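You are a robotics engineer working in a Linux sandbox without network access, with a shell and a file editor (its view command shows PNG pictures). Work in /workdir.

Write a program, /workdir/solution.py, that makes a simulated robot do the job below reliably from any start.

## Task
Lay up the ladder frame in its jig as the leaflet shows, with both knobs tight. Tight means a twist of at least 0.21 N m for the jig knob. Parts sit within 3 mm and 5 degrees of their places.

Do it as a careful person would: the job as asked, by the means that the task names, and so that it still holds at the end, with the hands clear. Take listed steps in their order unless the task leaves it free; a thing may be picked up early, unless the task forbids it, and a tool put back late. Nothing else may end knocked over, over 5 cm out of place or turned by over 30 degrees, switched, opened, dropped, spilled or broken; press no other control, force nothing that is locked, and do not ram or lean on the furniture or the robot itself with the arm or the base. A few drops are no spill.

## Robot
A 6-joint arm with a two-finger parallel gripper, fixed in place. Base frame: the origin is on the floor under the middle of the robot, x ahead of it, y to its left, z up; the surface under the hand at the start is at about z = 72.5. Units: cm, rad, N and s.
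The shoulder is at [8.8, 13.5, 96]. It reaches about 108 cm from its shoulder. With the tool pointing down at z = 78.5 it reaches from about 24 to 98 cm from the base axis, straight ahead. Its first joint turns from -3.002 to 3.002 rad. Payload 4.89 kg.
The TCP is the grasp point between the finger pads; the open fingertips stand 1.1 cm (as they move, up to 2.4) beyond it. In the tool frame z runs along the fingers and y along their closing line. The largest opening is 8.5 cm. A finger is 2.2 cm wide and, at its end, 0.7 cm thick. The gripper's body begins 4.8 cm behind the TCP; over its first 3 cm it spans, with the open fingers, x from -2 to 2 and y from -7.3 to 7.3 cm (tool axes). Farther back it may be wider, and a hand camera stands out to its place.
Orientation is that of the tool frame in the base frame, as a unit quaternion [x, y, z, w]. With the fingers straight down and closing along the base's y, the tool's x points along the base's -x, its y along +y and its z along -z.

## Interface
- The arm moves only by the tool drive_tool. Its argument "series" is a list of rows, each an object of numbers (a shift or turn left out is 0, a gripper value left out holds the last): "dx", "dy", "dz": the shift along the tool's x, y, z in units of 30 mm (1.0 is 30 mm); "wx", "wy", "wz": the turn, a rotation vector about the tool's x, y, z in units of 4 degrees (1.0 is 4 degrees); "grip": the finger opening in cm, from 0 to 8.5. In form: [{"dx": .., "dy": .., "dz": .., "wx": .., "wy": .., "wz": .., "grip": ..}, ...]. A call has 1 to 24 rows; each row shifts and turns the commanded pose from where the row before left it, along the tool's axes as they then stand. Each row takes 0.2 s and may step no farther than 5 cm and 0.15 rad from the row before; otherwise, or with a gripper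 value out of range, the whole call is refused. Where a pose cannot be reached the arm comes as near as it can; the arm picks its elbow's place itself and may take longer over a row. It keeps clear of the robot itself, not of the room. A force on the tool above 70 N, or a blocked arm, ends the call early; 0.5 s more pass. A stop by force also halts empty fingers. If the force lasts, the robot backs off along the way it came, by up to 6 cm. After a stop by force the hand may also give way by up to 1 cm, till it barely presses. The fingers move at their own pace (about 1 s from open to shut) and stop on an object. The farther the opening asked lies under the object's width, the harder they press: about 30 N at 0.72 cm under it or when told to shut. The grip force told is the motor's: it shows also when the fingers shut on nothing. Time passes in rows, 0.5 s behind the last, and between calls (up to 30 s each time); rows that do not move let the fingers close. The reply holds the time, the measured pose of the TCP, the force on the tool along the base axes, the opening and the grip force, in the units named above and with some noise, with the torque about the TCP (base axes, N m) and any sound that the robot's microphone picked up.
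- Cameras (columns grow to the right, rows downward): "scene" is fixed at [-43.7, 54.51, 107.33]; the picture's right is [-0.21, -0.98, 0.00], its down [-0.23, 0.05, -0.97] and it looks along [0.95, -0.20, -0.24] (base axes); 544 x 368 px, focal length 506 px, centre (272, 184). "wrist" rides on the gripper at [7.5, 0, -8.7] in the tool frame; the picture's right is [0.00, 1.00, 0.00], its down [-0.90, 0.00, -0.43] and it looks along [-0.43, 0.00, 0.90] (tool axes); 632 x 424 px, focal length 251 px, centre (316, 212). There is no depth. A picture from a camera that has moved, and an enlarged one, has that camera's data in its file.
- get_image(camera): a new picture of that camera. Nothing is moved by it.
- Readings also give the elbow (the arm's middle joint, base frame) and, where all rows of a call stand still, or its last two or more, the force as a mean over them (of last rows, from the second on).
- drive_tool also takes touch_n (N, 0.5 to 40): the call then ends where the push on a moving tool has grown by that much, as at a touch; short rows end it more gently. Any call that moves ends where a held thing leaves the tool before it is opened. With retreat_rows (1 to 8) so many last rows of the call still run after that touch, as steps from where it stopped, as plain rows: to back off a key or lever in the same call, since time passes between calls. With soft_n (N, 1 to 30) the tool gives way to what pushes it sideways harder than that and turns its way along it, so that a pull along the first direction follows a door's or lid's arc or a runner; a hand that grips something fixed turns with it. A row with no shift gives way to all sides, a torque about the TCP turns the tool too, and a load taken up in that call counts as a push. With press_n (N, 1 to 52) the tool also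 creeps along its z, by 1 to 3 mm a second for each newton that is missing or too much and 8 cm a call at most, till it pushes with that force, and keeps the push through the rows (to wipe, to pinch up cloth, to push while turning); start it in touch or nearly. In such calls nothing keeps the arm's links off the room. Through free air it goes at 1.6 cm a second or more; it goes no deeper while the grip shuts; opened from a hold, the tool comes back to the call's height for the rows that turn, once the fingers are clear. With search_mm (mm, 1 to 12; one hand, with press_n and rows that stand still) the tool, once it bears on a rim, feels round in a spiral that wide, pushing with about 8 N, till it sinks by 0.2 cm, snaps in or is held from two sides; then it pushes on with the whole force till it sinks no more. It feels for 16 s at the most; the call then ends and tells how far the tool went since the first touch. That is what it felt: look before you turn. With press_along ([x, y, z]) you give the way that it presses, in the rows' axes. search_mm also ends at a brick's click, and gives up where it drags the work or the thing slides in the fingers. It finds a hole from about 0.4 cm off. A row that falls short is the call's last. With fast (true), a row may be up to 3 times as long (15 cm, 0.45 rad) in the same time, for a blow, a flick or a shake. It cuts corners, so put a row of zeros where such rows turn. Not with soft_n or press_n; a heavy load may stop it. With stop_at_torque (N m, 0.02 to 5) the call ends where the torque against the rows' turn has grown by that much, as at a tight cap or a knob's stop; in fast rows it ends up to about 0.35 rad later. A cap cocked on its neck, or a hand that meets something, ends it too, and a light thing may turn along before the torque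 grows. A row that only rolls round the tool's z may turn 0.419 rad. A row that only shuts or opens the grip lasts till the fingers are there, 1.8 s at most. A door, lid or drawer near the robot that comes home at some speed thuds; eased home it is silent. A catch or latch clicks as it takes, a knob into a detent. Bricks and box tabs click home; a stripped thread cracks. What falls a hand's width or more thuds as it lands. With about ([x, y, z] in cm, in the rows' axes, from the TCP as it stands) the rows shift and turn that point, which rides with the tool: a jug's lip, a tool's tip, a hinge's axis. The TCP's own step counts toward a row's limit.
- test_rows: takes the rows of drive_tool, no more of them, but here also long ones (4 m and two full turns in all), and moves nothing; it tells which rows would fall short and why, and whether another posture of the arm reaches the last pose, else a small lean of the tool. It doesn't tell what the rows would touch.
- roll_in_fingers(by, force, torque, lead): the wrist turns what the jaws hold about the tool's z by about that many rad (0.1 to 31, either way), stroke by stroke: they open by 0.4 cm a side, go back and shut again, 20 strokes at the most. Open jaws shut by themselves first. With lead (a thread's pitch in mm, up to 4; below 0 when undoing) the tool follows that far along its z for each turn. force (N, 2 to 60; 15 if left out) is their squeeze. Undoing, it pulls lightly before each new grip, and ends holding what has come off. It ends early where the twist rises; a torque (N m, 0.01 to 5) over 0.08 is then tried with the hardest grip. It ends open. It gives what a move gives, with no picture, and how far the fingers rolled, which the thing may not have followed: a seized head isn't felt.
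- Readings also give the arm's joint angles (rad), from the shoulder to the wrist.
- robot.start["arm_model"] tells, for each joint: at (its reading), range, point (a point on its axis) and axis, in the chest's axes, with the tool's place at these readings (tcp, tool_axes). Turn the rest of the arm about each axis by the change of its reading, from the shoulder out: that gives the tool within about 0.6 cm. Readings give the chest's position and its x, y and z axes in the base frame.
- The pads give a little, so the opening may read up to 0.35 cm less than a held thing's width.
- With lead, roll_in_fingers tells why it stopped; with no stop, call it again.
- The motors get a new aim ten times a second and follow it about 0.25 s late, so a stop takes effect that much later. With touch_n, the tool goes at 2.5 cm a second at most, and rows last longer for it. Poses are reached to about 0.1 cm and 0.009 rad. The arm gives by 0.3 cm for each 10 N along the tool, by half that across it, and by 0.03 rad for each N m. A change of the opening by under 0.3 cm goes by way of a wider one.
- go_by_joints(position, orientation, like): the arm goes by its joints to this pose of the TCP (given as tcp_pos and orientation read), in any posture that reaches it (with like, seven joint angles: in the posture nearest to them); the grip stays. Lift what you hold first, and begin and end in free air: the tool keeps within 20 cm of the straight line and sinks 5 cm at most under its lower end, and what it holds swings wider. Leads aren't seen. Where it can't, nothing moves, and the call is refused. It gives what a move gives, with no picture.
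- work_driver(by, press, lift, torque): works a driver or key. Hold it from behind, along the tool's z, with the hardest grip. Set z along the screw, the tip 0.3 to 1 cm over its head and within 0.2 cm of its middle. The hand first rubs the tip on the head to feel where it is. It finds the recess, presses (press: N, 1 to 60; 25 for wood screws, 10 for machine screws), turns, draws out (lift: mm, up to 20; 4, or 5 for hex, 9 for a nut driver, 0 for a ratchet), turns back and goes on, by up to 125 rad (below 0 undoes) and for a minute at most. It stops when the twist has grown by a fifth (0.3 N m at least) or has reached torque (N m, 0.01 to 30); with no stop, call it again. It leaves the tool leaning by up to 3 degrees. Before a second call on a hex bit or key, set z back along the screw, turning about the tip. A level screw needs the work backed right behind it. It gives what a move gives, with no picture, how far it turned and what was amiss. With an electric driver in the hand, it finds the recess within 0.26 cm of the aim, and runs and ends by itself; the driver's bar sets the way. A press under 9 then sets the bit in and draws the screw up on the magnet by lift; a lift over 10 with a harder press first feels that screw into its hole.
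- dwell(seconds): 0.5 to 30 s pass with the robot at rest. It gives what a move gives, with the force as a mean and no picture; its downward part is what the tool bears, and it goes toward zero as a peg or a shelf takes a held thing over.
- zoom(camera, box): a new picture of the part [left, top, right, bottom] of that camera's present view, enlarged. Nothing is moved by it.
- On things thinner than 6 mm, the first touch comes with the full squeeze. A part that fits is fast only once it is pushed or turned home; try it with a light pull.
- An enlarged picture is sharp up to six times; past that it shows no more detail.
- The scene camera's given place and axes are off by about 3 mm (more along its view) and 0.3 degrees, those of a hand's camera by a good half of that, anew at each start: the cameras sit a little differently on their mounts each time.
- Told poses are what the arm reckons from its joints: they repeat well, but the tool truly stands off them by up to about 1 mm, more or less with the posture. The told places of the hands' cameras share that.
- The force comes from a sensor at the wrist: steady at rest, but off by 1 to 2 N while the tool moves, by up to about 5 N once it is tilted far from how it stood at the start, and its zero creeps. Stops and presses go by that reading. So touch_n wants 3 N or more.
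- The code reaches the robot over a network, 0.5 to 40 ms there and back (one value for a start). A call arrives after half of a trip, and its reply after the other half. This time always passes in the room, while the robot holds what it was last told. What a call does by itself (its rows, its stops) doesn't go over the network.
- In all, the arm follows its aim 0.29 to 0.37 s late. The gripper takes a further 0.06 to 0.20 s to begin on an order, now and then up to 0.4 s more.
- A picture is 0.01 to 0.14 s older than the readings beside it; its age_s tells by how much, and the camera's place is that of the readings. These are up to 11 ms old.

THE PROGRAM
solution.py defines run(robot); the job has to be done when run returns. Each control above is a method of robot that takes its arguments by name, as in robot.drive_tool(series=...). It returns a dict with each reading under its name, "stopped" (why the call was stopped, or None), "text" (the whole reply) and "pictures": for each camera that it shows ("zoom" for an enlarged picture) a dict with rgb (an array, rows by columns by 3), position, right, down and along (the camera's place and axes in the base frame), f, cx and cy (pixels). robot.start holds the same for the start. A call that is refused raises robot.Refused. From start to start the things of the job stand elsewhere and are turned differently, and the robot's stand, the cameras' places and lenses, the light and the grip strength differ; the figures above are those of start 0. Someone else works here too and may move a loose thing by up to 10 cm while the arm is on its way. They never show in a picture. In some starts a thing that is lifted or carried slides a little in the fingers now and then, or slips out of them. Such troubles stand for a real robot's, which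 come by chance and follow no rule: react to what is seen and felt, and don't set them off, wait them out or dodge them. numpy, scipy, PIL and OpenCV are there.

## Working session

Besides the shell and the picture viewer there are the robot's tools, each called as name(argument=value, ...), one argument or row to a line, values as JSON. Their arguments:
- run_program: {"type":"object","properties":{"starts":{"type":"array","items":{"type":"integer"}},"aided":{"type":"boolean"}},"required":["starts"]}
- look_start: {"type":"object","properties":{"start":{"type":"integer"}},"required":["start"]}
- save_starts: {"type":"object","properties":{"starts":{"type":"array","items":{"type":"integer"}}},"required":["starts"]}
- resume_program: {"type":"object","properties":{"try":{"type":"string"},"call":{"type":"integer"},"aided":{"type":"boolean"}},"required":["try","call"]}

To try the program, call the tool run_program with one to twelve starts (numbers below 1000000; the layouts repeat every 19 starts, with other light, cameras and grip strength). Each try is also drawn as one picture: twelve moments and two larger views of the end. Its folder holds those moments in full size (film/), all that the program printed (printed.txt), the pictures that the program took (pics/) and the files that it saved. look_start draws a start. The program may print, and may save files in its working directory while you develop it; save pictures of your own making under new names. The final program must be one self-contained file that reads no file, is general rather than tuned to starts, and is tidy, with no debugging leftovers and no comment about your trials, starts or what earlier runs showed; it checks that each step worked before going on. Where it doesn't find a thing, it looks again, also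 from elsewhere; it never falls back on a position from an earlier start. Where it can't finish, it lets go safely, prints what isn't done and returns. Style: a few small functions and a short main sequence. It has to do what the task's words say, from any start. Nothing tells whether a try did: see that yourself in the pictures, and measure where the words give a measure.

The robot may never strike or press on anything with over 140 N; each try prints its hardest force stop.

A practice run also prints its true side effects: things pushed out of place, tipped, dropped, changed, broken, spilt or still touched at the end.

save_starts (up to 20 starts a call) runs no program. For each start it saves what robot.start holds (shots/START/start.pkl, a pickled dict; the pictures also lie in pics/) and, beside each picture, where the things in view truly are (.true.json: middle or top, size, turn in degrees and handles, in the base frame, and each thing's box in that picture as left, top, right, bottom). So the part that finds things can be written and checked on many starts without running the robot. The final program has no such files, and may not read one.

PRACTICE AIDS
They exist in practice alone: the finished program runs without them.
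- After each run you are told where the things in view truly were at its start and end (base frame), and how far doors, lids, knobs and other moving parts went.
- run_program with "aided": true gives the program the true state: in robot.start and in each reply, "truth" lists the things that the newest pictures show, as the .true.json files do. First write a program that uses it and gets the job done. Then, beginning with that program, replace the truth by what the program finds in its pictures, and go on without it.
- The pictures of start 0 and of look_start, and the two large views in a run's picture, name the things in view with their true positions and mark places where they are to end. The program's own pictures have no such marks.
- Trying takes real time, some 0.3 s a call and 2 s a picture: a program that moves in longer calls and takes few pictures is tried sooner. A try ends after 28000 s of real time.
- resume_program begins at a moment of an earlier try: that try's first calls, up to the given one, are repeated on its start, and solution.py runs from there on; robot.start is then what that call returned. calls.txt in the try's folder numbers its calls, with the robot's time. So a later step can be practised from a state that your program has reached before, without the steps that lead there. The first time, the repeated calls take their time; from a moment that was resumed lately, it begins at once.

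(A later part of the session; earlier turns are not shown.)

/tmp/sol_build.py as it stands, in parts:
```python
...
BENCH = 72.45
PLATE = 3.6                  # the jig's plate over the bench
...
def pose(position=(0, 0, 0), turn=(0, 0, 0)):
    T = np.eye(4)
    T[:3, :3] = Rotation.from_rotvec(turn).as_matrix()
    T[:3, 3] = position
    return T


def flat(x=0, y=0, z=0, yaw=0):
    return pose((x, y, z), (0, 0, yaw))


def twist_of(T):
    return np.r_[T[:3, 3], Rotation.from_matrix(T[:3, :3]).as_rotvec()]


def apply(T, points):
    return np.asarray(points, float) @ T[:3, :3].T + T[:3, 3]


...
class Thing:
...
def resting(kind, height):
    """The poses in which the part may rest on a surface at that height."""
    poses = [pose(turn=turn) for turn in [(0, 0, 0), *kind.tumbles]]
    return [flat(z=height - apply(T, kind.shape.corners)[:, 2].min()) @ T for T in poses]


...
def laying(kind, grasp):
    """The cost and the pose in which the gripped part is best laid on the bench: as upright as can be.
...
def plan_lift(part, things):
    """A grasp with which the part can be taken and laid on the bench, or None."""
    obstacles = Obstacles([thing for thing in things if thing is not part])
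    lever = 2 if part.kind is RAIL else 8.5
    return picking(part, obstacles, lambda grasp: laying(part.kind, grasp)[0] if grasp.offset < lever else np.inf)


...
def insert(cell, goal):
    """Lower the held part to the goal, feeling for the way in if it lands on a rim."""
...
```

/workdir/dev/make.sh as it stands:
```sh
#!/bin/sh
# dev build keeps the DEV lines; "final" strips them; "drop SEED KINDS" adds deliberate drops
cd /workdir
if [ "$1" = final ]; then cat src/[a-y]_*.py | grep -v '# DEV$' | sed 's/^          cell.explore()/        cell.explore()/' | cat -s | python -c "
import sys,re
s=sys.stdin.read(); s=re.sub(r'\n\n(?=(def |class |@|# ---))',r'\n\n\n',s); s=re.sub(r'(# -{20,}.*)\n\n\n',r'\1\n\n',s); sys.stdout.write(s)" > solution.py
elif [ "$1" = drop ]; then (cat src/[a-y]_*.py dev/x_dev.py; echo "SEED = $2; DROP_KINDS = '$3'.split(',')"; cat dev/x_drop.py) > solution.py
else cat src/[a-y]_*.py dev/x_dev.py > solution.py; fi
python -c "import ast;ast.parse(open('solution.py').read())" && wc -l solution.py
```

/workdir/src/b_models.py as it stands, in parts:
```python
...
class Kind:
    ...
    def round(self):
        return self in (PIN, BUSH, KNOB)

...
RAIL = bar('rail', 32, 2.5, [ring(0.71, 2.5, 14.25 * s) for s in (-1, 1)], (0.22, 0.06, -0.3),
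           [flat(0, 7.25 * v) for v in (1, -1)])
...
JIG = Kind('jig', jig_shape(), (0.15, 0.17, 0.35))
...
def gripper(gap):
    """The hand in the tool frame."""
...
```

```bash
cd /workdir; for s in 7 8 11 13; do echo == $s; awk '/PLACED/' runs/020_start$s/log.txt | grep -E "rail|tube|bush" | cut -c1-150; done; sed -n 30,50p runs/020_start13/log.txt | cut -c1-200;  sed -n 84,122p runs/020_start13/log.txt | cut -c1-200
```

```text
== 7
 219 PLACED rail 0.89 0.26 [-0.05  0.05  0.03 -0.    0.01  0.  ]
 252 PLACED rail 0.89 0.85 [ 0.01 -0.12  0.22  0.    0.03 -0.  ]
 258 PLACED rail 0.9 0.32 [ 0.03 -0.03  0.09  0.02  0.    0.  ]
 287 PLACED end tube 0.88 0.76 [-0.08 -0.05  0.21  0.   -0.05  0.  ]
 290 PLACED end tube 0.92 0.36 [-0.11 -0.01  0.01  0.01 -0.01 -0.  ]
 324 PLACED end tube 0.89 0.26 [ 0.04  0.01  0.03 -0.   -0.02 -0.01]
 356 PLACED cross tube 0.93 0.56 [ 0.02 -0.01 -0.17  0.   -0.02  0.01]
 389 PLACED bush 0.87 0.56 [ 0.03  0.08 -0.14 -0.    0.    0.  ]
 423 PLACED bush 0.73 0.63 [ 0.1   0.15  0.05  0.    0.   -0.  ]
 453 PLACED bush 0.86 1.11 [ 0.2   0.05 -0.26 -0.01  0.01  0.  ]
 456 PLACED bush 0.86 0.52 [ 0.12 -0.08  0.06 -0.02  0.    0.  ]
 488 PLACED bush 0.85 0.5 [ 0.11  0.1   0.02  0.01  0.01 -0.  ]
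== 8
 345 PLACED rail 0.92 0.73 [-0.07  0.06  0.2  -0.    0.02 -0.  ]
 380 PLACED rail 0.9 0.84 [-0.08 -0.07  0.23  0.    0.02 -0.  ]
 386 PLACED rail 0.93 0.3 [-0.03 -0.07 -0.05 -0.   -0.   -0.  ]
 416 PLACED end tube 0.88 0.25 [ 0.04 -0.04  0.05  0.   -0.01  0.  ]
 450 PLACED end tube 0.9 0.31 [ 0.07  0.    0.06  0.   -0.02 -0.  ]
 482 PLACED cross tube 0.94 0.78 [ 0.06  0.   -0.23 -0.   -0.02  0.  ]
 485 PLACED cross tube 0.93 0.35 [-0.03 -0.05 -0.08 -0.03 -0.01  0.  ]
 524 PLACED bush 0.85 0.21 [-0.05  0.03 -0.01  0.    0.    0.  ]
 566 PLACED bush 0.84 0.44 [-0.03  0.12  0.06  0.01  0.   -0.  ]
 605 PLACED bush 0.87 0.39 [ 0.04  0.02 -0.11 -0.   -0.    0.  ]
 639 PLACED bush 0.85 0.3 [ 0.07  0.06  0.01 -0.    0.   -0.  ]
== 11
 246 PLACED rail 0.93 0.85 [-0.11  0.08  0.21 -0.    0.02  0.  ]
 251 PLACED rail 0.94 0.4 [-0.07  0.1  -0.02 -0.   -0.    0.  ]
 290 PLACED rail 0.92 1.29 [ 0.03 -0.1   0.37  0.    0.03 -0.  ]
 295 PLACED rail 0.94 0.37 [ 0.05 -0.09 -0.03 -0.   -0.   -0.  ]
 324 PLACED end tube 0.91 0.35 [ 0.04 -0.04  0.09  0.   -0.02 -0.  ]
 356 PLACED end tube 0.91 0.23 [ 0.02  0.05 -0.05 -0.    0.    0.  ]
 388 PLACED cross tube 0.95 1.07 [ 0.08 -0.04 -0.31  0.   -0.02  0.  ]
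 391 PLACED cross tube 0.95 0.71 [-0.03 -0.12 -0.17 -0.04 -0.02 -0.  ]
 420 PLACED bush 0.88 1.07 [-0.04  0.03 -0.32 -0.01 -0.01 -0.  ]
 423 PLACED bush 0.92 0.38 [-0.01 -0.1  -0.05 -0.01 -0.01  0.  ]
 451 PLACED bush 0.74 0.62 [-0.09  0.08  0.14  0.   -0.    0.  ]
 478 PLACED bush 0.86 0.93 [ 0.15  0.03 -0.23 -0.01  0.    0.  ]
 482 PLACED bush 0.87 0.4 [ 0.09 -0.07  0.01 -0.01  0.   -0.  ]
 508 PLACED bush 0.84 0.37 [-0.05  0.09  0.05  0.   -0.    0.  ]
== 13
 231 PLACED rail 0.93 0.4 [-0.05  0.09  0.07 -0.01  0.01  0.  ]
 265 PLACED rail 0.91 0.9 [-0.07 -0.12  0.23  0.    0.02  0.  ]
 270 PLACED rail 0.92 0.48 [-0.09 -0.1   0.06  0.01  0.    0.  ]
 299 PLACED end tube 0.91 0.73 [-0.08 -0.02  0.2   0.   -0.04 -0.  ]
 331 PLACED end tube 0.89 0.46 [-0.05  0.02  0.13 -0.   -0.04 -0.  ]
 362 PLACED cross tube 0.94 0.65 [ 0.05  0.02 -0.19 -0.   -0.02  0.01]
 389 PLACED bush 0.87 0.46 [-0.07  0.01 -0.12 -0.    0.01 -0.  ]
 425 PLACED bush 0.85 0.44 [ 0.1   0.02  0.08  0.01  0.   -0.  ]
 461 PLACED bush 0.85 0.56 [ 0.14 -0.09 -0.03  0.   -0.    0.  ]
 506 PLACED bush 0.84 0.34 [ 0.02  0.07  0.08  0.    0.01 -0.  ]
 177 in hand 0.68 0.7 [-0.03 -0.01 -0.01 -0.    0.    0.  ] 1.99 [0.2, 0.0, -1.6] [0.02, 0.0, 0.0]
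 177 host 0.84 [-0.03  0.02 -0.01]
 181 down [ 0.02 -0.05  0.06] [0.8, -0.1, 0.4] [0.01, 0.11, 0.0]
 186 PLACED pin 0.73 0.2 [ 0.   -0.05  0.04  0.    0.   -0.  ]
 190 seen rail 0.9 [ 0.05 -0.01  0.   -0.   -0.   -0.  ] grasp 0.29 2.5 [-22.9   -1.9    0.26   2.21  -2.24   0.  ]
 199 grip 2.47 37.6 [-0.07  0.07  0.03 -0.01 -0.   -0.  ] [-0.1, -0.2, 0.2] [-0.06, 0.09, 0.01]
 205 in hand 0.92 0.92 [-0.02 -0.03 -0.   -0.    0.    0.  ] 2.47 [0.9, -0.3, -4.5] [0.04, 0.1, 0.0]
 205 host 0.89 [-0.03 -0.04  0.06]
 206 in hand 0.94 0.94 [0.01 0.01 0.01 0.   0.   0.  ] 2.47 [0.6, 0.0, -4.3] [0.0, 0.06, -0.01]
 206 host 0.88 [-0.04 -0.02  0.01]
 210 down [ 0.11 -0.12  0.39] [3.6, -2.8, -5.6] [-0.21, -0.11, -0.01]
 222 searched [ 0.32 -0.05 -0.3 ] [0.8, -1.9, -2.3]  | stopped in row 3: it sank and bears again, or is held from two sides; the commanded pose is now the measured one
 224 pushed [0.6, -1.4, -3.2] stopped in row 3: the force on the tool changed by as much as was asked; the commanded pose now lies on the row's line, as far along as the tool got
 231 PLACED rail 0.93 0.4 [-0.05  0.09  0.07 -0.01  0.01  0.  ]
 236 seen rail 0.9 [ 0.01  0.01 -0.    0.    0.   -0.  ] grasp 0.28 2.5 [-31.45   4.39   0.26  -2.42   2.01   0.  ]
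 244 grip 2.47 37.9 [ 0.05 -0.08  0.07 -0.    0.    0.  ] [0.1, 0.2, 0.2] [0.3, -0.18, 0.12]
 250 in hand 0.92 0.92 [-0.02  0.01 -0.    0.    0.   -0.  ] 2.47 [0.0, -0.2, -4.4] [0.03, -0.03, 0.0]
 250 host 0.84 [-0.03  0.01  0.02]
 252 in hand 0.92 0.92 [-0.01  0.03  0.    0.    0.    0.  ] 2.47 [0.4, -0.4, -4.4] [0.06, 0.04, 0.0]
 252 host 0.84 [-0.01  0.01  0.04]
 257 down [ 0.04  0.03 -0.09] [-0.1, -0.3, -2.2] [0.08, 0.07, 0.01]
 384 down [-0.01 -0.01  0.16] [0.9, -0.2, 0.2] [0.03, 0.07, -0.01]
 389 PLACED bush 0.87 0.46 [-0.07  0.01 -0.12 -0.    0.01 -0.  ]
 394 seen bush 0.8 [-0.06 -0.09 -0.    0.   -0.    0.  ] grasp 0.42 2.08 [23.74 15.66  1.62 -1.49  2.61  0.11]
 401 grip 2.04 37.9 [ 0.05 -0.    0.01 -0.   -0.   -0.01] [1.0, -0.5, 0.4] [0.09, 0.14, 0.02]
 408 in hand 0.73 0.73 [-0.06  0.04 -0.03  0.   -0.   -0.  ] 2.04 [0.6, 0.0, -0.5] [0.02, 0.07, 0.0]
 408 host 0.93 [ 0.06  0.12 -0.03]
 409 in hand 0.76 0.76 [-0.02 -0.02 -0.01  0.   -0.   -0.  ] 2.04 [0.9, -0.1, -0.5] [0.03, 0.11, 0.0]
 409 host 0.92 [ 0.05  0.12 -0.03]
 411 down [ 0.01 -0.02  2.3 ] [0.8, 0.2, -0.9] [0.04, 0.14, -0.01]
 420 searched [ 0.15 -0.23  0.15] [-1.0, 1.6, 0.5]  | stopped in row 3: it sank and bears again, or is held from two sides; the commanded pose is now the measured one
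 425 PLACED bush 0.85 0.44 [ 0.1   0.02  0.08  0.01  0.   -0.  ]
 431 seen bush 0.83 [-0.05 -0.05 -0.    0.   -0.    0.01] grasp 0.39 2.08 [42.32  6.65  1.62 -1.12  2.78  0.08]
 437 grip 2.09 38.2 [ 0.03 -0.   -0.05 -0.    0.   -0.  ] [0.8, 0.3, 0.0] [0.01, 0.1, -0.01]
 444 in hand 0.75 0.75 [-0.01  0.03 -0.01  0.   -0.   -0.  ] 2.09 [1.2, 0.0, -0.8] [0.02, 0.14, 0.0]
 444 host 0.92 [-0.07 -0.01 -0.05]
 445 in hand 0.77 0.77 [-0.03  0.01 -0.02  0.   -0.   -0.  ] 2.09 [0.6, -0.1, -0.5] [0.03, 0.07, 0.0]
 445 host 0.91 [-0.04 -0.   -0.04]
 447 down [0.   0.02 2.38] [0.8, 0.1, -0.9] [0.01, 0.11, 0.0]
 455 searched [-0.07 -0.25  0.16] [0.2, 1.6, 0.4]  | stopped in row 3: it sank and bears again, or is held from two sides; the commanded pose is now the measured one
 461 PLACED bush 0.85 0.56 [ 0.14 -0.09 -0.03  0.   -0.    0.  ]
 466 seen bush 0.84 [-0.1  -0.08 -0.    0.   -0.   -0.01] grasp 0.95 2.08 [44.5  12.04  1.72 -1.02  2.52  0.23]
 473 grip 1.97 37.5 [-0.04  0.01  0.06 -0.    0.    0.  ] [1.4, 0.5, 0.4] [-0.02, 0.15, -0.03]
 479 in hand 0.84 0.84 [-0.04  0.05 -0.03  0.   -0.   -0.  ] 1.97 [1.9, 0.2, -0.5] [-0.02, 0.22, 0.07]
 479 host 0.92 [ 0.08  0.02 -0.03]
 480 in hand 0.84 0.84 [ 0.01  0.03 -0.    0.   -0.   -0.  ] 1.97 [0.7, 0.7, -0.4] [-0.07, 0.07, -0.01]
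 480 host 0.91 [ 0.1   0.07 -0.05]
 482 down [-0.04  0.02  2.31] [0.5, -0.3, -0.8] [-0.04, 0.15, 0.04]
 501 searched [-0.14 -0.03  0.07] [1.2, 2.9, 6.3] 
 506 PLACED bush 0.84 0.34 [ 0.02  0.07  0.08  0.    0.01 -0.  ]
 512 seen lug 0.75 [-0.07  0.06  0.    0.    0.   -0.01] grasp 0.1 0.6 [32.01  5.63  3.89  0.15  3.14 -0.  ]
 519 grip 0.6 37.7 [-0.05  0.02  0.08  0.    0.   -0.  ] [0.4, 0.0, 0.6] [0.05, -0.01, 0.0]
 528 in hand 0.79 0.79 [-0.02  0.02 -0.01 -0.    0.    0.  ] 0.6 [0.5, -0.5, -1.0] [0.07, 0.05, -0.02]
 528 host 0.9 [-0.05 -0.08 -0.01]
 529 in hand 0.79 0.79 [ 0.02  0.03  0.   -0.   -0.    0.  ] 0.6 [0.9, 0.0, -0.6] [0.0, 0.12, -0.01]
 529 host 0.88 [-0.02 -0.05 -0.01]
 533 down [ 0.03  0.02 -0.02] [0.6, 0.0, -0.1] [0.01, 0.09, 0.0]
 539 PLACED lug 0.87 0.4 [-0.09 -0.01  0.08  0.01  0.    0.  ]
 544 seen lug 0.76 [-0.01 -0.01  0.   -0.    0.   -0.01] grasp 0.34 0.6 [32.12 10.15  4.03  0.15  2.99 -0.01]
 550 grip 0.6 37.9 [ 0.01  0.02 -0.02  0.   -0.   -0.  ] [0.3, 0.2, 0.2] [-0.06, 0.08, -0.02]
```

```bash
cd /workdir; sh dev/make.sh drop 5 "rail,end tube,cross tube,bush,lug,clamp,knob"
```

```text
1444 solution.py
```

run_program(
  starts=[14,15,16],
  aided=true,
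)

```text
start 14: the program ran to its end; ended at 822 s after 376 calls; force stops 0; side effects: none; picture: runs/021_start14/film.png
truly, at the start (base frame, cm): jig pin middle [50.2, 12.3, 75.2], turned 9.0 degrees; flanged bush middle [80.0, 6.7, 74.3], turned 53.0 degrees; jig pin middle [36.0, 15.1, 75.2], turned 123.0 degrees; flanged bush middle [61.9, -8.6, 74.3], turned 41.0 degrees; jig pin middle [86.4, -3.3, 75.2], turned -20.0 degrees; flanged bush middle [81.6, -0.3, 74.3], turned 134.0 degrees; jig pin middle [50.1, 6.4, 75.2], turned 58.0 degrees; flanged bush middle [73.3, 28.4, 74.3], turned 18.0 degrees; side rail middle [33.2, 45.3, 73.7], turned 45.0 degrees; slotted end tube middle [18.7, 59.6, 73.7], turned -122.0 degrees; lifting lug middle [70.9, 13.5, 76.2], turned -46.0 degrees; bridge clamp middle [22.5, 28.8, 73.1], turned -43.0 degrees; side rail middle [30.8, 51.6, 73.7], turned 45.0 degrees; slotted end tube middle [11.8, 52.8, 73.7], turned 135.0 degrees; lifting lug middle [74.2, 16.6, 76.2], turned -46.0 degrees; bridge clamp middle [42.6, 14.9, 73.1], turned 102.0 degrees
truly, at the end (base frame, cm): jig pin middle [50.1, 44.7, 77.0], turned -6.0 degrees; flanged bush middle [80.0, 6.7, 74.3], turned 53.0 degrees; jig pin middle [36.6, 31.2, 77.0], turned 153.0 degrees; flanged bush middle [61.9, -8.6, 74.3], turned 41.0 degrees; jig pin middle [66.0, 28.9, 77.0], turned 10.0 degrees; flanged bush middle [81.6, -0.3, 74.3], turned 134.0 degrees; jig pin middle [52.4, 15.3, 77.0], turned 74.0 degrees; flanged bush middle [73.3, 28.4, 74.3], turned 18.0 degrees; side rail middle [56.4, 35.3, 77.3], turned -45.0 degrees; slotted end tube middle [18.3, 59.5, 73.7], turned -117.0 degrees; lifting lug middle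 [70.9, 13.5, 76.2], turned -46.0 degrees; bridge clamp middle [22.5, 28.8, 73.1], turned -43.0 degrees; side rail middle [33.0, 66.3, 73.7], turned 88.0 degrees; slotted end tube middle [11.8, 52.8, 73.7], turned 135.0 degrees; lifting lug middle [74.2, 16.6, 76.2], turned -46.0 degrees; bridge clamp middle [42.6, 14.9, 73.1], turned 102.0 degrees
Trying again: dropped on purpose.
Trying again: dropped on purpose.
Trying again: the rail is not where it was.
Trying again: the rail is not where it was.
Trying again: the rail is not where it was.
Trying again: the rail is not where it was.
Trying again: the rail is not where it was.
Trying again: the rail is not where it was.
Trying again: the rail is not where it was.
GAVE UP a rail could not be seated
Stopped: a rail could not be seated.
Not done: rail, end tube, end tube, cross tube, bush, bush, bush, bush, lug, lug, clamp, clamp, knob, knob.
sim time 822.1

start 15: the program ran to its end; ended at 856 s after 400 calls; force stops 0; side effects: none; picture: runs/021_start15/film.png
truly, at the start (base frame, cm): jig pin middle [61.5, 19.1, 75.2], turned 101.0 degrees; flanged bush middle [50.1, 2.2, 73.4], turned -65.0 degrees; jig pin middle [82.9, 5.7, 75.2], turned -47.0 degrees; flanged bush middle [81.6, 18.9, 74.3], turned -31.0 degrees; jig pin middle [73.6, 29.2, 75.2], turned -110.0 degrees; flanged bush middle [83.4, 13.9, 74.3], turned -75.0 degrees; jig pin middle [87.8, 20.2, 75.2], turned 57.0 degrees; flanged bush middle [60.2, 41.8, 74.3], turned 114.0 degrees; side rail middle [29.2, 46.8, 73.7], turned 43.0 degrees; slotted end tube middle [21.8, 57.7, 73.7], turned -126.0 degrees; lifting lug middle [69.9, 16.3, 76.2], turned -45.0 degrees; bridge clamp middle [28.8, 25.9, 73.1],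 turned 147.0 degrees; side rail middle [25.5, 53.0, 73.7], turned 45.0 degrees; slotted end tube middle [28.5, 72.6, 73.7], turned -154.0 degrees; lifting lug middle [73.1, 19.5, 76.2], turned -45.0 degrees; bridge clamp middle [44.5, 12.8, 73.1], turned -60.0 degrees
truly, at the end (base frame, cm): jig pin middle [33.0, 34.7, 77.0], turned 176.0 degrees; flanged bush middle [50.1, 2.2, 73.4], turned -65.0 degrees; jig pin middle [48.9, 18.9, 77.0], turned -44.0 degrees; flanged bush middle [81.6, 18.9, 74.3], turned -31.0 degrees; jig pin middle [46.6, 48.3, 77.0], turned -80.0 degrees; flanged bush middle [83.4, 13.9, 74.3], turned -75.0 degrees; jig pin middle [62.4, 32.4, 77.0], turned 78.0 degrees; side rail middle [52.9, 38.8, 77.3], turned -45.0 degrees; slotted end tube middle [21.8, 57.7, 73.7], turned -126.0 degrees; lifting lug middle [69.9, 16.3, 76.2], turned -45.0 degrees; bridge clamp middle [28.8, 25.9, 73.1], turned 147.0 degrees; side rail middle [4.5, 58.3, 73.7], turned -59.0 degrees; slotted end tube middle [28.5, 72.6, 73.7], turned -154.0 degrees; lifting lug middle [73.1, 19.5, 76.2], turned -45.0 degrees; bridge clamp middle [44.5, 12.8, 73.1], turned -60.0 degrees; plain middle tube middle [68.2, -6.8, 73.7], turned 6.0 degrees
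Trying again: dropped on purpose.
Trying again: the rail is not where it was.
Trying again: the rail is not where it was.
Trying again: the rail is not where it was.
Trying again: the rail is not where it was.
Trying again: the rail is not where it was.
Trying again: the rail is not where it was.
Trying again: the rail is not where it was.
Trying again: the rail is not where it was.
GAVE UP a rail could not be seated
Stopped: a rail could not be seated.
Not done: rail, end tube, end tube, cross tube, bush, bush, bush, bush, lug, lug, clamp, clamp, knob, knob.
sim time 855.7

start 16: the program ran to its end; ended at 1030 s after 368 calls; force stops 0; side effects: none; picture: runs/021_start16/film.png
truly, at the start (base frame, cm): jig pin middle [58.1, 12.4, 76.4], turned 23.0 degrees; flanged bush middle [49.0, 15.2, 74.3], turned 48.0 degrees; jig pin middle [91.0, 7.1, 75.2], turned -7.0 degrees; flanged bush middle [75.0, 45.7, 74.3], turned -130.0 degrees; jig pin middle [44.3, 30.0, 76.4], turned -39.0 degrees; flanged bush middle [57.0, 19.9, 74.3], turned -99.0 degrees; jig pin middle [83.4, 0.8, 75.2], turned 117.0 degrees; flanged bush middle [61.0, 6.1, 74.3], turned -87.0 degrees; side rail middle [43.5, 54.4, 73.7], turned 39.0 degrees; slotted end tube middle [24.5, 65.0, 73.7], turned -60.0 degrees; lifting lug middle [81.7, 20.9, 76.2], turned -45.0 degrees; bridge clamp middle [40.8, 31.8, 73.1], turned -29.0 degrees; side rail middle [39.6, 60.4, 73.7], turned 43.0 degrees; slotted end tube middle [39.6, 77.6, 73.7], turned 137.0 degrees; lifting lug middle [84.9, 24.0, 76.2], turned -45.0 degrees; bridge clamp middle [53.9, 17.1, 73.1], turned -45.0 degrees
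truly, at the end (base frame, cm): jig pin middle [57.2, 51.8, 77.0], turned 56.0 degrees; flanged bush middle [49.0, 15.2, 74.3], turned 48.0 degrees; jig pin middle [73.0, 36.0, 77.0], turned 11.0 degrees; flanged bush middle [75.0, 45.7, 74.3], turned -130.0 degrees; jig pin middle [43.7, 38.3, 77.0], turned -38.0 degrees; flanged bush middle [57.0, 19.9, 74.3], turned -99.0 degrees; jig pin middle [59.5, 22.5, 77.0], turned 138.0 degrees; flanged bush middle [61.0, 6.1, 74.3], turned -87.0 degrees; side rail middle [63.6, 42.3, 77.3], turned -45.0 degrees; slotted end tube middle [24.5, 65.0, 73.7], turned -60.0 degrees; lifting lug middle [81.7, 20.9, 76.2], turned -45.0 degrees; bridge clamp middle [40.8, 31.8, 73.1], turned -29.0 degrees; side rail middle [21.2, 63.8, 73.7], turned -59.0 degrees; slotted end tube middle [39.6, 77.6, 73.7], turned 137.0 degrees; lifting lug middle [84.9, 24.0, 76.2], turned -45.0 degrees; bridge clamp middle [53.9, 17.1, 73.1], turned -45.0 degrees
Trying again: dropped on purpose.
Trying again: the part slipped out of the fingers.
Trying again: the rail does not sit right.
Trying again: the rail is not where it was.
Trying again: no part for the next seat can be taken.
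Trying again: no part for the next seat can be taken.
Trying again: no part for the next seat can be taken.
Trying again: no part for the next seat can be taken.
Trying again: no part for the next seat can be taken.
Trying again: no part for the next seat can be taken.
Trying again: no part for the next seat can be taken.
Trying again: no part for the next seat can be taken.
Trying again: no part for the next seat can be taken.
Trying again: no part for the next seat can be taken.
Trying again: no part for the next seat can be taken.
Trying again: no part for the next seat can be taken.
Trying again: no part for the next seat can be taken.
Trying again: no part for the next seat can be taken.
Trying again: no part for the next seat can be taken.
GAVE UP a rail could not be seated
Stopped: a rail could not be seated.
Not done: rail, end tube, end tube, cross tube, bush, bush, bush, bush, lug, lug, clamp, clamp, knob, knob.
sim time 1029.9
```

```bash
cd /workdir; for s in 14 15 16; do echo == $s; grep -n -m1 DROPPED runs/021_start$s/log.txt; awk '/DROPPED/{f=1} f' runs/021_start$s/log.txt | grep -v -E "host|in hand" | cut -c1-190 | head -48; done
```

```text
== 14
37: 221 DROPPED rail [-4.7   5.39  7.55 -0.   -0.   -2.83]
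 221 DROPPED rail [-4.7   5.39  7.55 -0.   -0.   -2.83]
 221 TROUBLE dropped on purpose 4.97 [54.83 35.78 86.01] 
 231 match rail 0.88 [-5.46  4.88  0.01  0.    0.    0.45]
 231   TRUTH [-0.05 -0.08 -0.  ] tilt 0 mine 0.0
 246 seen rail 0.87 [ 0.04  0.02 -0.    0.    0.   -0.  ] grasp 0.32 2.5 [-5.45  4.88  3.87  0.71 -3.06 -0.  ]
 254 grip 2.48 32.7 [ 0.04 -0.   -0.04 -0.    0.    0.01] [0.0, -0.1, 1.0] [0.09, 0.1, 0.08]
 264 down [-0.02  0.05  0.63] [-2.2, 1.8, -1.8] [0.26, 0.05, 0.01]
 269 searched [-0.09  0.08  0.01] [1.0, -0.7, -1.5]  | stopped in row 3: it sank and bears again, or is held from two sides; the commanded pose is now the measured one
 270 pushed [-0.9, -1.6, -3.2] stopped in row 2: the force on the tool changed by as much as was asked; the commanded pose now lies on the row's line, as far along as the tool got
 277 PLACED rail 0.91 0.66 [-0.08  0.09  0.16 -0.    0.02  0.  ]
 282 seen rail 0.92 [-0.02  0.   -0.   -0.   -0.   -0.  ] grasp 0.27 2.5 [-29.65   0.81   0.26  -2.22   2.22   0.  ]
 291 grip 2.48 32.5 [-0.05 -0.01  0.   -0.   -0.    0.  ] [-0.1, -0.4, 0.9] [-0.02, 0.17, 0.02]
 298 DROPPED rail [-1.64 -6.8   6.34  0.    0.    0.09]
 298 TROUBLE dropped on purpose 4.97 [46.14 24.83 85.07] 
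 306 match rail 0.55 [-7.2  -2.36  2.56  1.57  0.06  0.06]
 322   close 0.86 [-6.89 -2.39  1.98  1.16  0.11  0.06] [-0.05  0.92  0.39]
 322   TRUTH [-0.01 -0.01 -0.18] tilt 116 mine 66.76
 359 seen rail 0.9 [-0.01  0.   -0.01  0.   -0.   -0.  ] grasp 3.4 2.5 [-4.98 -2.63  4.04  0.14 -2.95  0.62]
 367 grip 2.52 32.8 [ 0.01  0.08  0.04 -0.   -0.    0.01] [-0.4, -0.8, 0.9] [0.07, -0.04, -0.17]
 380 parked [-33.    -0.     0.13   1.66   2.16   0.74] [ 0.01  0.03 -0.06] [0.7, -1.5, -3.5]
 389 seen rail 0.29 [ 0.04  0.04 -0.02 -0.    0.03  0.04] grasp 0.92 2.5 [-33.9   -0.13   1.41  -2.05   1.61  -0.51]
 389 TROUBLE the rail is not where it was 4.45 [11.47 57.81 99.51] 
 398 match rail 0.86 [-33.57  -0.01  -2.3    1.33  -0.99  -1.  ]
 398   TRUTH [ 0.03 -0.05  0.  ] tilt 90 mine 90.0
 418 seen rail 0.93 [-0.02 -0.    0.03  0.   -0.    0.  ] grasp 1.97 2.5 [-34.87  -0.02  -0.35   2.44  -1.82   0.18]
 427 grip 2.48 32.4 [-0.02  0.04 -0.03  0.    0.    0.  ] [0.4, -0.4, 0.5] [0.11, -0.01, 0.03]
 435 parked [-39.    12.     0.61   2.38  -0.98  -0.43] [-0.03 -0.02 -0.12] [-1.9, -1.0, -2.7]
 443 seen rail 0.19 [-0.    0.08 -0.06 -0.   -0.02 -0.02] grasp 0.88 2.5 [-38.52  12.7    1.8    2.38  -0.94  -0.3 ]
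 443 TROUBLE the rail is not where it was 4.55 [48.56 61.95 99.9 ] 
 453 match rail 0.84 [-37.32  13.8   -2.29   1.48  -0.63  -0.64]
 453   TRUTH [ 0. -0. -0.] tilt 90 mine 90.0
 482 seen rail 0.89 [-0.02 -0.   -0.03  0.   -0.    0.  ] grasp 1.99 2.5 [-38.47  13.2   -0.34   2.82  -1.22   0.21]
 491 grip 2.48 32.7 [-0.06  0.03 -0.05 -0.01  0.    0.  ] [0.7, -0.3, 0.9] [0.03, 0.03, 0.01]
 499 parked [-36.     9.     0.6    2.38  -0.98  -0.43] [ 0.01 -0.07 -0.05] [-1.2, -1.5, -2.7]
 507 seen rail 0.21 [-0.11 -0.18  0.14  0.    0.    0.01] grasp 0.88 2.5 [-35.52   9.7    1.79   2.38  -0.94  -0.3 ]
 507 TROUBLE the rail is not where it was 4.55 [48.71 57.79 99.84] 
 515 match rail 0.87 [-34.41  10.56  -2.29   1.47  -0.64  -0.64]
 515   TRUTH [-0.03 -0.04 -0.  ] tilt 90 mine 90.0
 544 seen rail 0.91 [-0.01 -0.   -0.05  0.   -0.    0.  ] grasp 2.0 2.5 [-35.56   9.98  -0.34   2.82  -1.23   0.21]
 553 grip 2.52 32.7 [ 0.04 -0.03 -0.05  0.    0.    0.  ] [-0.9, -1.2, 1.1] [-0.01, 0.03, -0.1]
 561 parked [-39.    12.     0.61   2.38  -0.98  -0.43] [-0.01 -0.01 -0.14] [-1.7, -0.9, -2.7]
 569 seen rail 0.19 [ 0.07  0.19 -0.15 -0.   -0.02 -0.02] grasp 0.88 2.5 [-38.52  12.7    1.8    2.38  -0.94  -0.3 ]
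 569 TROUBLE the rail is not where it was 4.55 [48.54 61.93 99.97] 
 577 match rail 0.86 [-37.46  13.73  -2.29   1.48  -0.63  -0.63]
 577   TRUTH [-0.05 -0.06 -0.  ] tilt 90 mine 90.0
 604 seen rail 0.9 [-0.07 -0.   -0.04  0.   -0.    0.  ] grasp 1.99 2.5 [-38.61  13.13  -0.34   2.83  -1.21   0.21]
 613 grip 2.48 33.0 [-0.08  0.04 -0.05 -0.   -0.   -0.  ] [-0.7, -1.2, 0.6] [0.48, -0.13, 0.1]
 621 parked [-36.     9.     0.6    2.38  -0.98  -0.43] [ 0.1   0.01 -0.05] [-1.6, -0.5, -2.4]
== 15
39: 222 DROPPED rail [-4.92  5.7   6.04 -0.    0.   -2.88]
 222 DROPPED rail [-4.92  5.7   6.04 -0.    0.   -2.88]
 222 TROUBLE dropped on purpose 4.96 [51.28 39.59 86.08] 
 232 match rail 0.74 [-3.11  5.43  2.55  1.57  0.15  0.15]
 250   close 0.8 [-3.19  5.48  2.68  1.65  0.14  0.16] [ 0.02  1.   -0.09]
 250   TRUTH [0.01 0.04 0.02] tilt 96 mine 95.01
 286 seen rail 0.88 [ 0.04  0.    0.02 -0.   -0.    0.  ] grasp 2.04 2.5 [-2.92  4.04  5.11  0.3  -3.12 -0.14]
 295 grip 2.48 28.9 [0.03 0.04 0.07 0.   0.   0.01] [0.4, -0.1, 0.6] [-0.03, 0.14, 0.03]
 313 parked [-48.     0.    -0.31   2.06  -1.58  -0.49] [-0.01 -0.06 -0.26] [1.6, -1.4, -3.1]
 326 seen rail 0.89 [-0.   -0.03 -0.    0.    0.   -0.  ] grasp 0.64 2.5 [-22.47  -3.77   0.26  -2.18   2.26   0.  ]
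 334 grip 2.48 28.1 [ 0.01  0.02  0.02  0.   -0.   -0.  ] [-0.4, -0.6, 0.2] [0.26, -0.2, -0.01]
 346 down [-0.02  0.09  0.56] [0.3, 1.0, -1.8] [-0.05, 0.12, 0.0]
 349 searched [-0.02  0.13 -0.  ] [0.5, -0.1, -1.9]  | stopped in row 3: it sank and bears again, or is held from two sides; the commanded pose is now the measured one
 351 pushed [-1.4, -3.3, -2.5] None
 358 PLACED rail 0.93 0.88 [-0.07  0.09  0.24 -0.    0.03 -0.  ]
 364 PLACED rail 0.92 0.65 [-0.05  0.19 -0.    0.03  0.    0.  ]
 368 seen rail 0.14 [-0.04  0.19 -0.14 -0.    0.01  0.01] grasp 0.85 2.5 [-47.27   0.25   0.76   2.06  -1.58  -0.48]
 368 TROUBLE the rail is not where it was 4.5 [25.93 55.81 98.87] 
 376 match rail 0.86 [-45.59   0.66  -2.4    1.32  -1.01  -1.01]
 376   TRUTH [-0.02  0.02 -0.  ] tilt 90 mine 90.0
 398 seen rail 0.86 [-0.07 -0.   -0.02  0.   -0.    0.  ] grasp 1.98 2.5 [-46.9    0.67  -0.46   2.42  -1.85   0.18]
 406 grip 2.51 29.2 [-0.11  0.03 -0.04 -0.01 -0.    0.  ] [-0.6, -0.7, 3.0] [-0.13, 0.05, 0.08]
 414 parked [-48.    -3.     0.49   2.38  -0.99  -0.43] [ 0.   -0.04 -0.17] [2.0, -0.2, -0.9]
 424 seen rail 0.28 [-0.03 -0.02  0.02 -0.   -0.02 -0.03] grasp 0.88 2.5 [-47.53  -2.3    1.68   2.38  -0.94  -0.3 ]
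 424 TROUBLE the rail is not where it was 4.5 [28.12 61.41 99.91] 
 432 match rail 0.85 [-45.95  -1.01  -2.4    1.48  -0.63  -0.62]
 432   TRUTH [-0.01 -0.01 -0.  ] tilt 90 mine 90.0
 457 seen rail 0.89 [-0.04 -0.    0.01  0.    0.01  0.  ] grasp 1.98 2.5 [-47.1   -1.62  -0.46   2.83  -1.2    0.21]
 466 grip 2.48 28.6 [-0.09  0.08  0.   -0.01  0.    0.  ] [-0.3, 0.0, 0.5] [0.05, -0.03, 0.01]
 478 parked [-48.   -12.     0.49   0.37   2.81   0.88] [-0.01  0.   -0.2 ] [-1.5, -0.6, -3.4]
 490 seen rail 0.31 [-0.04 -0.13  0.1  -0.   -0.03 -0.04] grasp 0.87 2.5 [-48.61 -12.68   1.63  -2.51   0.37  -0.36]
 490 TROUBLE the rail is not where it was 4.5 [ -9.6   51.52 100.09] 
 500 match rail 0.86 [-48.05 -12.56  -2.41   1.56  -0.23  -0.22]
 500   TRUTH [-0.01 -0.02 -0.  ] tilt 90 mine 90.0
 528 seen rail 0.92 [-0.09 -0.   -0.01  0.   -0.    0.  ] grasp 2.0 2.5 [-48.75 -13.65  -0.46   3.08  -0.44   0.23]
 536 grip 2.48 29.0 [-0.02  0.01 -0.05  0.   -0.   -0.  ] [-0.2, -0.5, 0.4] [0.0, 0.14, -0.04]
 544 parked [-48.    -3.     0.49   2.38  -0.99  -0.43] [ 0.02 -0.01 -0.1 ] [1.7, -0.5, -1.5]
 553 seen rail 0.2 [ 0.1  -0.21  0.14  0.    0.02  0.02] grasp 0.88 2.5 [-47.53  -2.3    1.68   2.38  -0.94  -0.3 ]
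 553 TROUBLE the rail is not where it was 4.5 [28.06 61.32 99.87] 
 560 match rail 0.86 [-46.52  -1.5   -2.4    1.47  -0.65  -0.65]
 560   TRUTH [-0.07 -0.02 -0.  ] tilt 90 mine 90.0
 582 seen rail 0.88 [-0.05 -0.    0.02  0.    0.    0.  ] grasp 1.98 2.5 [-47.69  -2.08  -0.46   2.82  -1.24   0.21]
 591 grip 2.48 28.3 [-0.06  0.01 -0.05 -0.    0.    0.  ] [-0.5, 0.2, 1.0] [-0.1, 0.01, -0.05]
 603 parked [-48.   -12.     0.49   0.37   2.81   0.88] [ 0.05  0.03 -0.17] [-1.5, -1.1, -2.6]
 615 seen rail 0.32 [-0.17  0.44 -0.29 -0.   -0.02 -0.03] grasp 0.87 2.5 [-48.61 -12.68   1.63  -2.51   0.37  -0.36]
 615 TROUBLE the rail is not where it was 4.5 [ -9.59  51.55 100.1 ] 
 623 match rail 0.85 [-47.86 -11.87  -2.4    1.56  -0.22  -0.22]
 623   TRUTH [-0.08  0.01 -0.  ] tilt 90 mine 90.0
 649 seen rail 0.91 [-0.03 -0.    0.01  0.    0.   -0.  ] grasp 2.0 2.5 [-48.55 -12.98  -0.46   3.08  -0.43   0.23]
== 16
39: 215 DROPPED rail [-4.92  6.57  6.05 -0.   -0.    0.26]
 215 DROPPED rail [-4.92  6.57  6.05 -0.   -0.    0.26]
 215 TROUBLE dropped on purpose 4.96 [62.21 43.14 85.96] 
 224 match rail 0.84 [-4.91  4.68  0.    0.    0.    0.52]
 224   TRUTH [-0.02 -0.07 -0.  ] tilt 0 mine 0.0
 239 seen rail 0.88 [ 0.04  0.   -0.    0.    0.   -0.  ] grasp 0.32 2.5 [-4.91  4.68  3.86  0.81 -3.04 -0.  ]
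 247 grip 2.48 27.9 [ 0.04 -0.04  0.04  0.    0.01 -0.  ] [-0.2, 0.2, 0.3] [0.04, -0.03, 0.04]
 251 TROUBLE the part slipped out of the fingers 0.0 [61.81 42.55 86.87]  | stopped in row 9: the held thing left the tool; the commanded pose is now the measured one
 258 match rail 0.67 [-3.16  5.99  0.    0.    0.    0.64]
 274   close 0.71 [-4.22  5.21  0.53 -0.06  0.03  0.63] [-0.05 -0.05  1.  ]
 274   TRUTH [ 1.01 -0.23 -0.08] tilt 86 mine 3.84
 282 seen rail 0.66 [ 0.07  0.01  0.   -0.   -0.    0.  ] grasp 0.39 2.5 [-4.28  5.38  4.24 -0.96  2.97 -0.07]
 291 grip 2.51 28.4 [ 0.07 -0.01  0.03  0.   -0.   -0.  ] [-0.8, 0.6, 0.6] [-0.09, -0.09, 0.03]
 300 down [0.   0.01 0.68] [-0.8, 0.6, -1.9] [-0.07, -0.17, 0.03]
 313 searched [0.18 0.09 0.31] [-0.5, 0.3, -2.0]  | stopped in row 3: it sank and bears again, or is held from two sides; the commanded pose is now the measured one
 314 pushed [-1.6, 0.1, -2.9] stopped in row 3: the force on the tool changed by as much as was asked; the commanded pose now lies on the row's line, as far along as the tool got
 322 PLACED rail 0.68 1.61 [ 0.02  0.13  0.46 -0.    0.03 -0.  ]
 327 PLACED rail 0.71 2.54 [-0.12  0.13  0.74 -0.    0.04 -0.  ]
 332 PLACED rail 0.72 2.62 [-0.12  0.13  0.77 -0.    0.04 -0.  ]
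 332 TROUBLE the rail does not sit right 4.5 [ 60.16  45.12 105.89] 
 343 match rail 0.76 [-0.1   8.6   1.25  1.57 -0.   -0.  ]
 361   close 0.84 [-0.34  8.63  2.01  1.57 -0.01 -0.01] [-0.  1.  0.]
 361   TRUTH [ 0.51 -0.59 -0.04] tilt 90 mine 90.0
 396 seen rail 0.87 [-0.12  0.    0.01 -0.    0.01 -0.  ] grasp 2.03 2.5 [ 0.01  7.37  3.96 -0.01 -2.99 -0.  ]
 404 grip 2.51 27.7 [ 0.06  0.01  0.    0.   -0.    0.  ] [-2.8, -1.4, 1.3] [-0.13, -0.01, 0.06]
 418 parked [-45.    -9.     0.56   2.5   -0.33   0.01] [ 0.06 -0.03 -0.16] [1.1, -1.3, -5.4]
 427 seen rail 0.91 [ 0.02  0.02 -0.   -0.    0.   -0.  ] grasp 0.53 2.5 [-22.63   1.69   0.26   2.11  -2.33   0.  ]
 436 grip 2.48 27.6 [-0.01 -0.03 -0.06  0.    0.   -0.  ] [-0.4, 0.7, 1.6] [-0.2, 0.13, 0.06]
 447 down [-0.02  0.07  0.08] [-0.8, 0.5, -2.1] [-0.09, -0.05, 0.06]
 449 pushed [-1.0, -1.0, -4.1] None
 455 PLACED rail 0.92 0.58 [ 0.03  0.11  0.13 -0.    0.02 -0.  ]
 463 seen rail 0.32 [-0.19  0.33 -0.25 -0.    0.01  0.01] grasp 0.9 2.5 [-45.18  -8.1    1.71   2.49  -0.28   0.15]
 463 TROUBLE the rail is not where it was 4.5 [20.76 63.37 89.81] 
 472 match rail 0.85 [-44.64  -6.2   -2.32   1.56  -0.19  -0.19]
 472   TRUTH [ 0.16 -0.17  0.  ] tilt 90 mine 90.0
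 472 TROUBLE no part for the next seat can be taken 8.49 [15.36 63.77 95.43] 
 510 match rail 0.86 [-44.73  -6.15  -2.32   1.56  -0.19  -0.19]
 510   TRUTH [ 0.14 -0.06  0.  ] tilt 90 mine 90.0
 510 TROUBLE no part for the next seat can be taken 8.49 [16.16 58.93 95.35] 
 546 match rail 0.86 [-44.71  -6.12  -2.32   1.56  -0.19  -0.19]
 546   TRUTH [ 0.16 -0.06 -0.  ] tilt 90 mine 90.0
 546 TROUBLE no part for the next seat can be taken 8.49 [18.59 57.8  95.39] 
 583 match rail 0.83 [-44.6   -6.17  -2.32   1.56  -0.19  -0.19]
 583   TRUTH [ 0.21 -0.17 -0.  ] tilt 90 mine 90.0
 583 TROUBLE no part for the next seat can be taken 8.49 [14.86 61.2  95.36] 
 622 match rail 0.85 [-44.68  -6.12  -2.32   1.56  -0.19  -0.19]
 622   TRUTH [ 0.19 -0.08 -0.  ] tilt 90 mine 90.0
 622 TROUBLE no part for the next seat can be taken 8.49 [21.01 58.45 95.4 ] 
 661 match rail 0.85 [-44.7   -6.17  -2.32   1.56  -0.19  -0.19]
```

View /workdir/runs/021_start15/film.png

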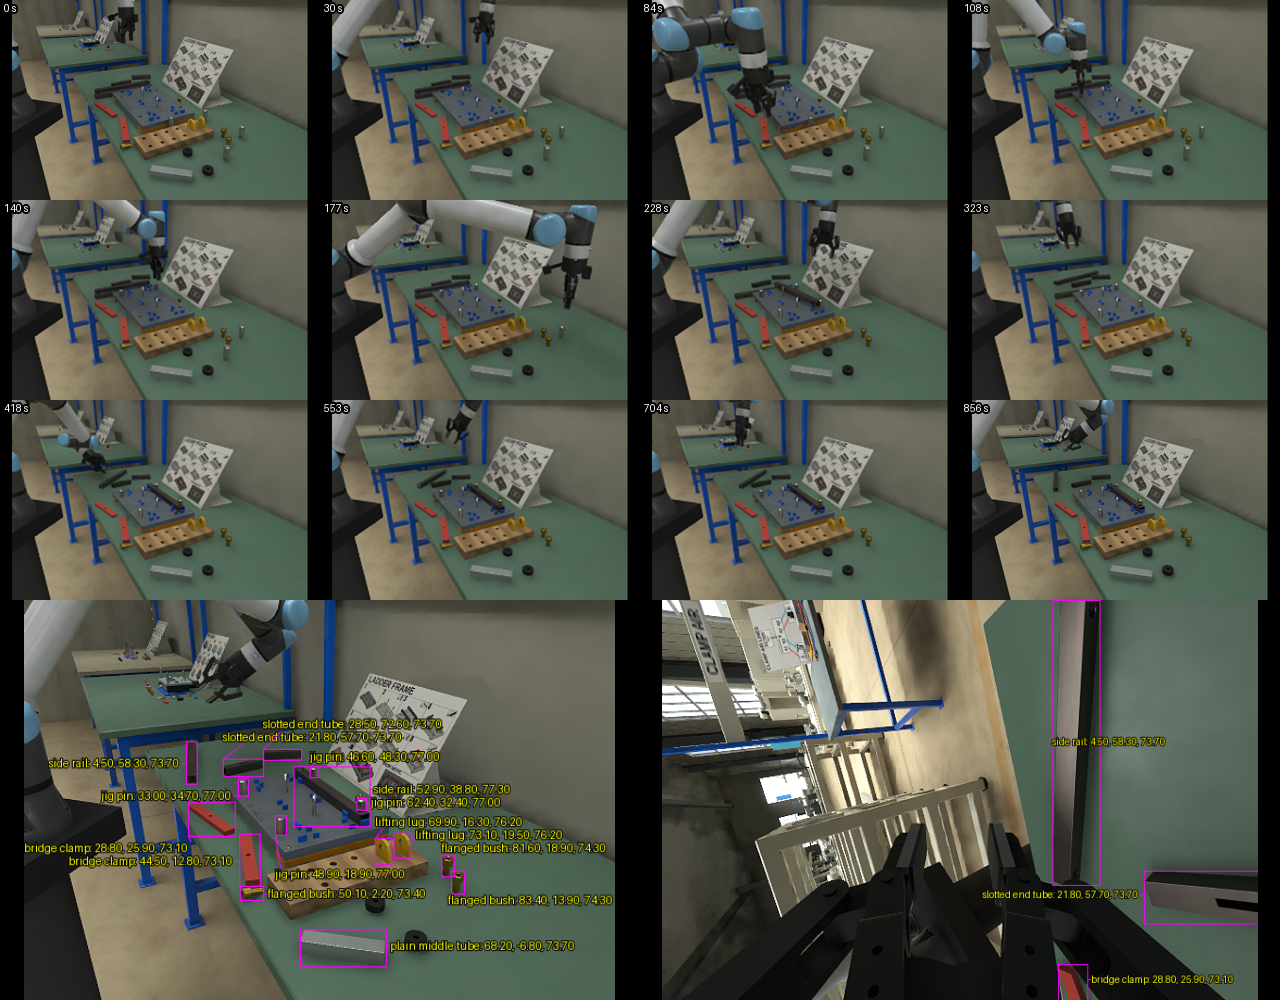

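```bash
cd /workdir; cat dev/load.py; cat > /tmp/t40.py <<'E'
import sys; sys.path.insert(0,'/workdir/dev')
from load import *
import time
np.set_printoptions(suppress=True,precision=2,linewidth=160)
rail=Thing(RAIL.shape, flat(20,60,0,0.5)@resting(RAIL,BENCH)[1], RAIL)
jig=Thing(JIG.shape, flat(58,37,BENCH+PLATE,-np.pi/4), JIG)
t=time.time(); g=plan_lift(rail,[jig,rail]); print(time.time()-t, g.cost)
T=rail.pose@g.tool; print(twist_of(T))
c,lie=laying(RAIL,g); print(c,twist_of(lie), apply(lie,RAIL.shape.corners)[:,2].min()-BENCH, twist_of(lie@g.tool))
hand = apply(lie @ g.tool, gripper(round(g.width + 0.9, 1)).corners)
k=hand[:,2].argmin(); print(hand[k], gripper(round(g.width + 0.9, 1)).corners[k])
E
python /tmp/t40.py
```

```text
import sys,glob,json,os,re,cv2,numpy as np,types
ROOT='/workdir'
def build(parts=None):
    src=''.join(open(f).read() for f in sorted(glob.glob(ROOT+'/src/[a-y]_*.py'))+[ROOT+'/dev/x_dev.py'])
    m=types.ModuleType('sol'); sys.modules['sol']=m; open('/tmp/sol_build.py','w').write(src); exec(compile(src,'/tmp/sol_build.py','exec'),m.__dict__); return m
S=build()
def picture(path):
    path=path.replace('.png',''); d=json.load(open(path+'.json')); d['rgb']=cv2.imread(path+'.png')[:,:,::-1].copy(); return d
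MOUNT=np.eye(4); a=np.arctan2(.4326,.9016); MOUNT[:3,:3]=np.array([[0,1,0],[-np.cos(a),0,-np.sin(a)],[-np.sin(a),0,np.cos(a)]]).T; MOUNT[:3,3]=(7.5,0,-8.7)
def view(path,lens,gap=8.5):
    p=picture(path); v=S.View(p,None,lens); v.hand=S.Thing(S.gripper(gap),v.told@np.linalg.inv(MOUNT)); v.rgb=p['rgb']; v.name=os.path.basename(path); return v
def rundir(s): return ROOT+'/runs/%s_start%d'%('009' if s<10 else '010',s)
def survey(s):
    d=rundir(s); lens=np.eye(4); files=sorted(glob.glob(d+'/pics/*_wrist.png')+glob.glob(d+'/pics/*_zoom.png'))
    views=[view(f,lens) for f in files[-26:]]
    x,y,yaw=map(float,open(d+'/printed.txt').read().split()[1:4])
    return views,lens,S.Thing(S.JIG.shape,S.flat(x,y,S.BENCH+S.PLATE,yaw),S.JIG)
def truth(s):
    out={}
    for f in glob.glob(ROOT+'/shots/%d/pics/*.true.json'%s):
        for t in json.load(open(f))['things']: out[(t['name'],tuple(t['centre']))]=t
    return list(out.values())
def draw(v,things,others=(),scale=2,hand=False):
    im=cv2.resize(v.rgb,None,fx=scale,fy=scale,interpolation=cv2.INTER_CUBIC)
    for t in things:
        for u in v.outline(t,others)[1]: cv2.circle(im,tuple(int(round(k)) for k in (u+.5)*scale-.5),1,(255,0,255),-1)
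    if hand:
        h=v.hand; P=S.apply(h.pose,h.shape.points[h.shape.seen_from(S.apply(np.linalg.inv(h.pose),v.camera[:3,3]))])
        for u in v.project(P[v.shows(P)]): cv2.circle(im,tuple(int(round(k)) for k in (u+.5)*scale-.5),2,(0,255,255),-1)
    return im[:,:,::-1]
import pickle
def calibrated(s):
    views,lens,jig=survey(s); jig.pose,lens[:]=pickle.load(open(ROOT+'/dev/calib.pkl','rb'))[s]; return views,lens,jig
np.set_printoptions(precision=3,suppress=True,linewidth=170)
NAMES={'jig pin':'pin','flanged bush':'bush','side rail':'rail','slotted end tube':'end tube'}
def centre(t):
    c=t.shape.corners; return S.apply(t.pose,(c.min(0)+c.max(0))/2)
def truedist(t,tr):
    d=[np.linalg.norm(centre(t)-x['centre']) for x in tr if t.kind.name in x['name'].replace('slotted ','')]
    return min(d) if d else -1
KINDS={k.name:k for k in S.PARTS+(S.RACK,S.LEAFLET,S.JIG)}
def layout(s): return [S.Thing(KINDS[n].shape,p,KINDS[n],1.0) for n,p in pickle.load(open('/workdir/dev/found%d.pkl'%s,'rb'))]Traceback (most recent call last):
  File "/tmp/t40.py", line 5, in <module>
    rail=Thing(RAIL.shape, flat(20,60,0,0.5)@resting(RAIL,BENCH)[1], RAIL)
         ^^^^^
NameError: name 'Thing' is not defined
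```

```bash
cd /workdir; sed -i 's/^from load import \*/from load import *\nglobals().update({k:v for k,v in vars(S).items() if not k.startswith("__")})/' /tmp/t40.py; python /tmp/t40.py
```

```text
1.0933787822723389 1.9963635833777476
[20.92 59.08 75.65  0.74 -2.9   0.06]
1.2415926535897936 [ 0.    0.   76.59  2.53 -0.    0.12] 0.0 [ 0.41 -2.3  76.73  0.2  -2.73 -1.4 ]
[-0.62 -2.84 73.12] [ 1.1  -3.16  1.79]
```

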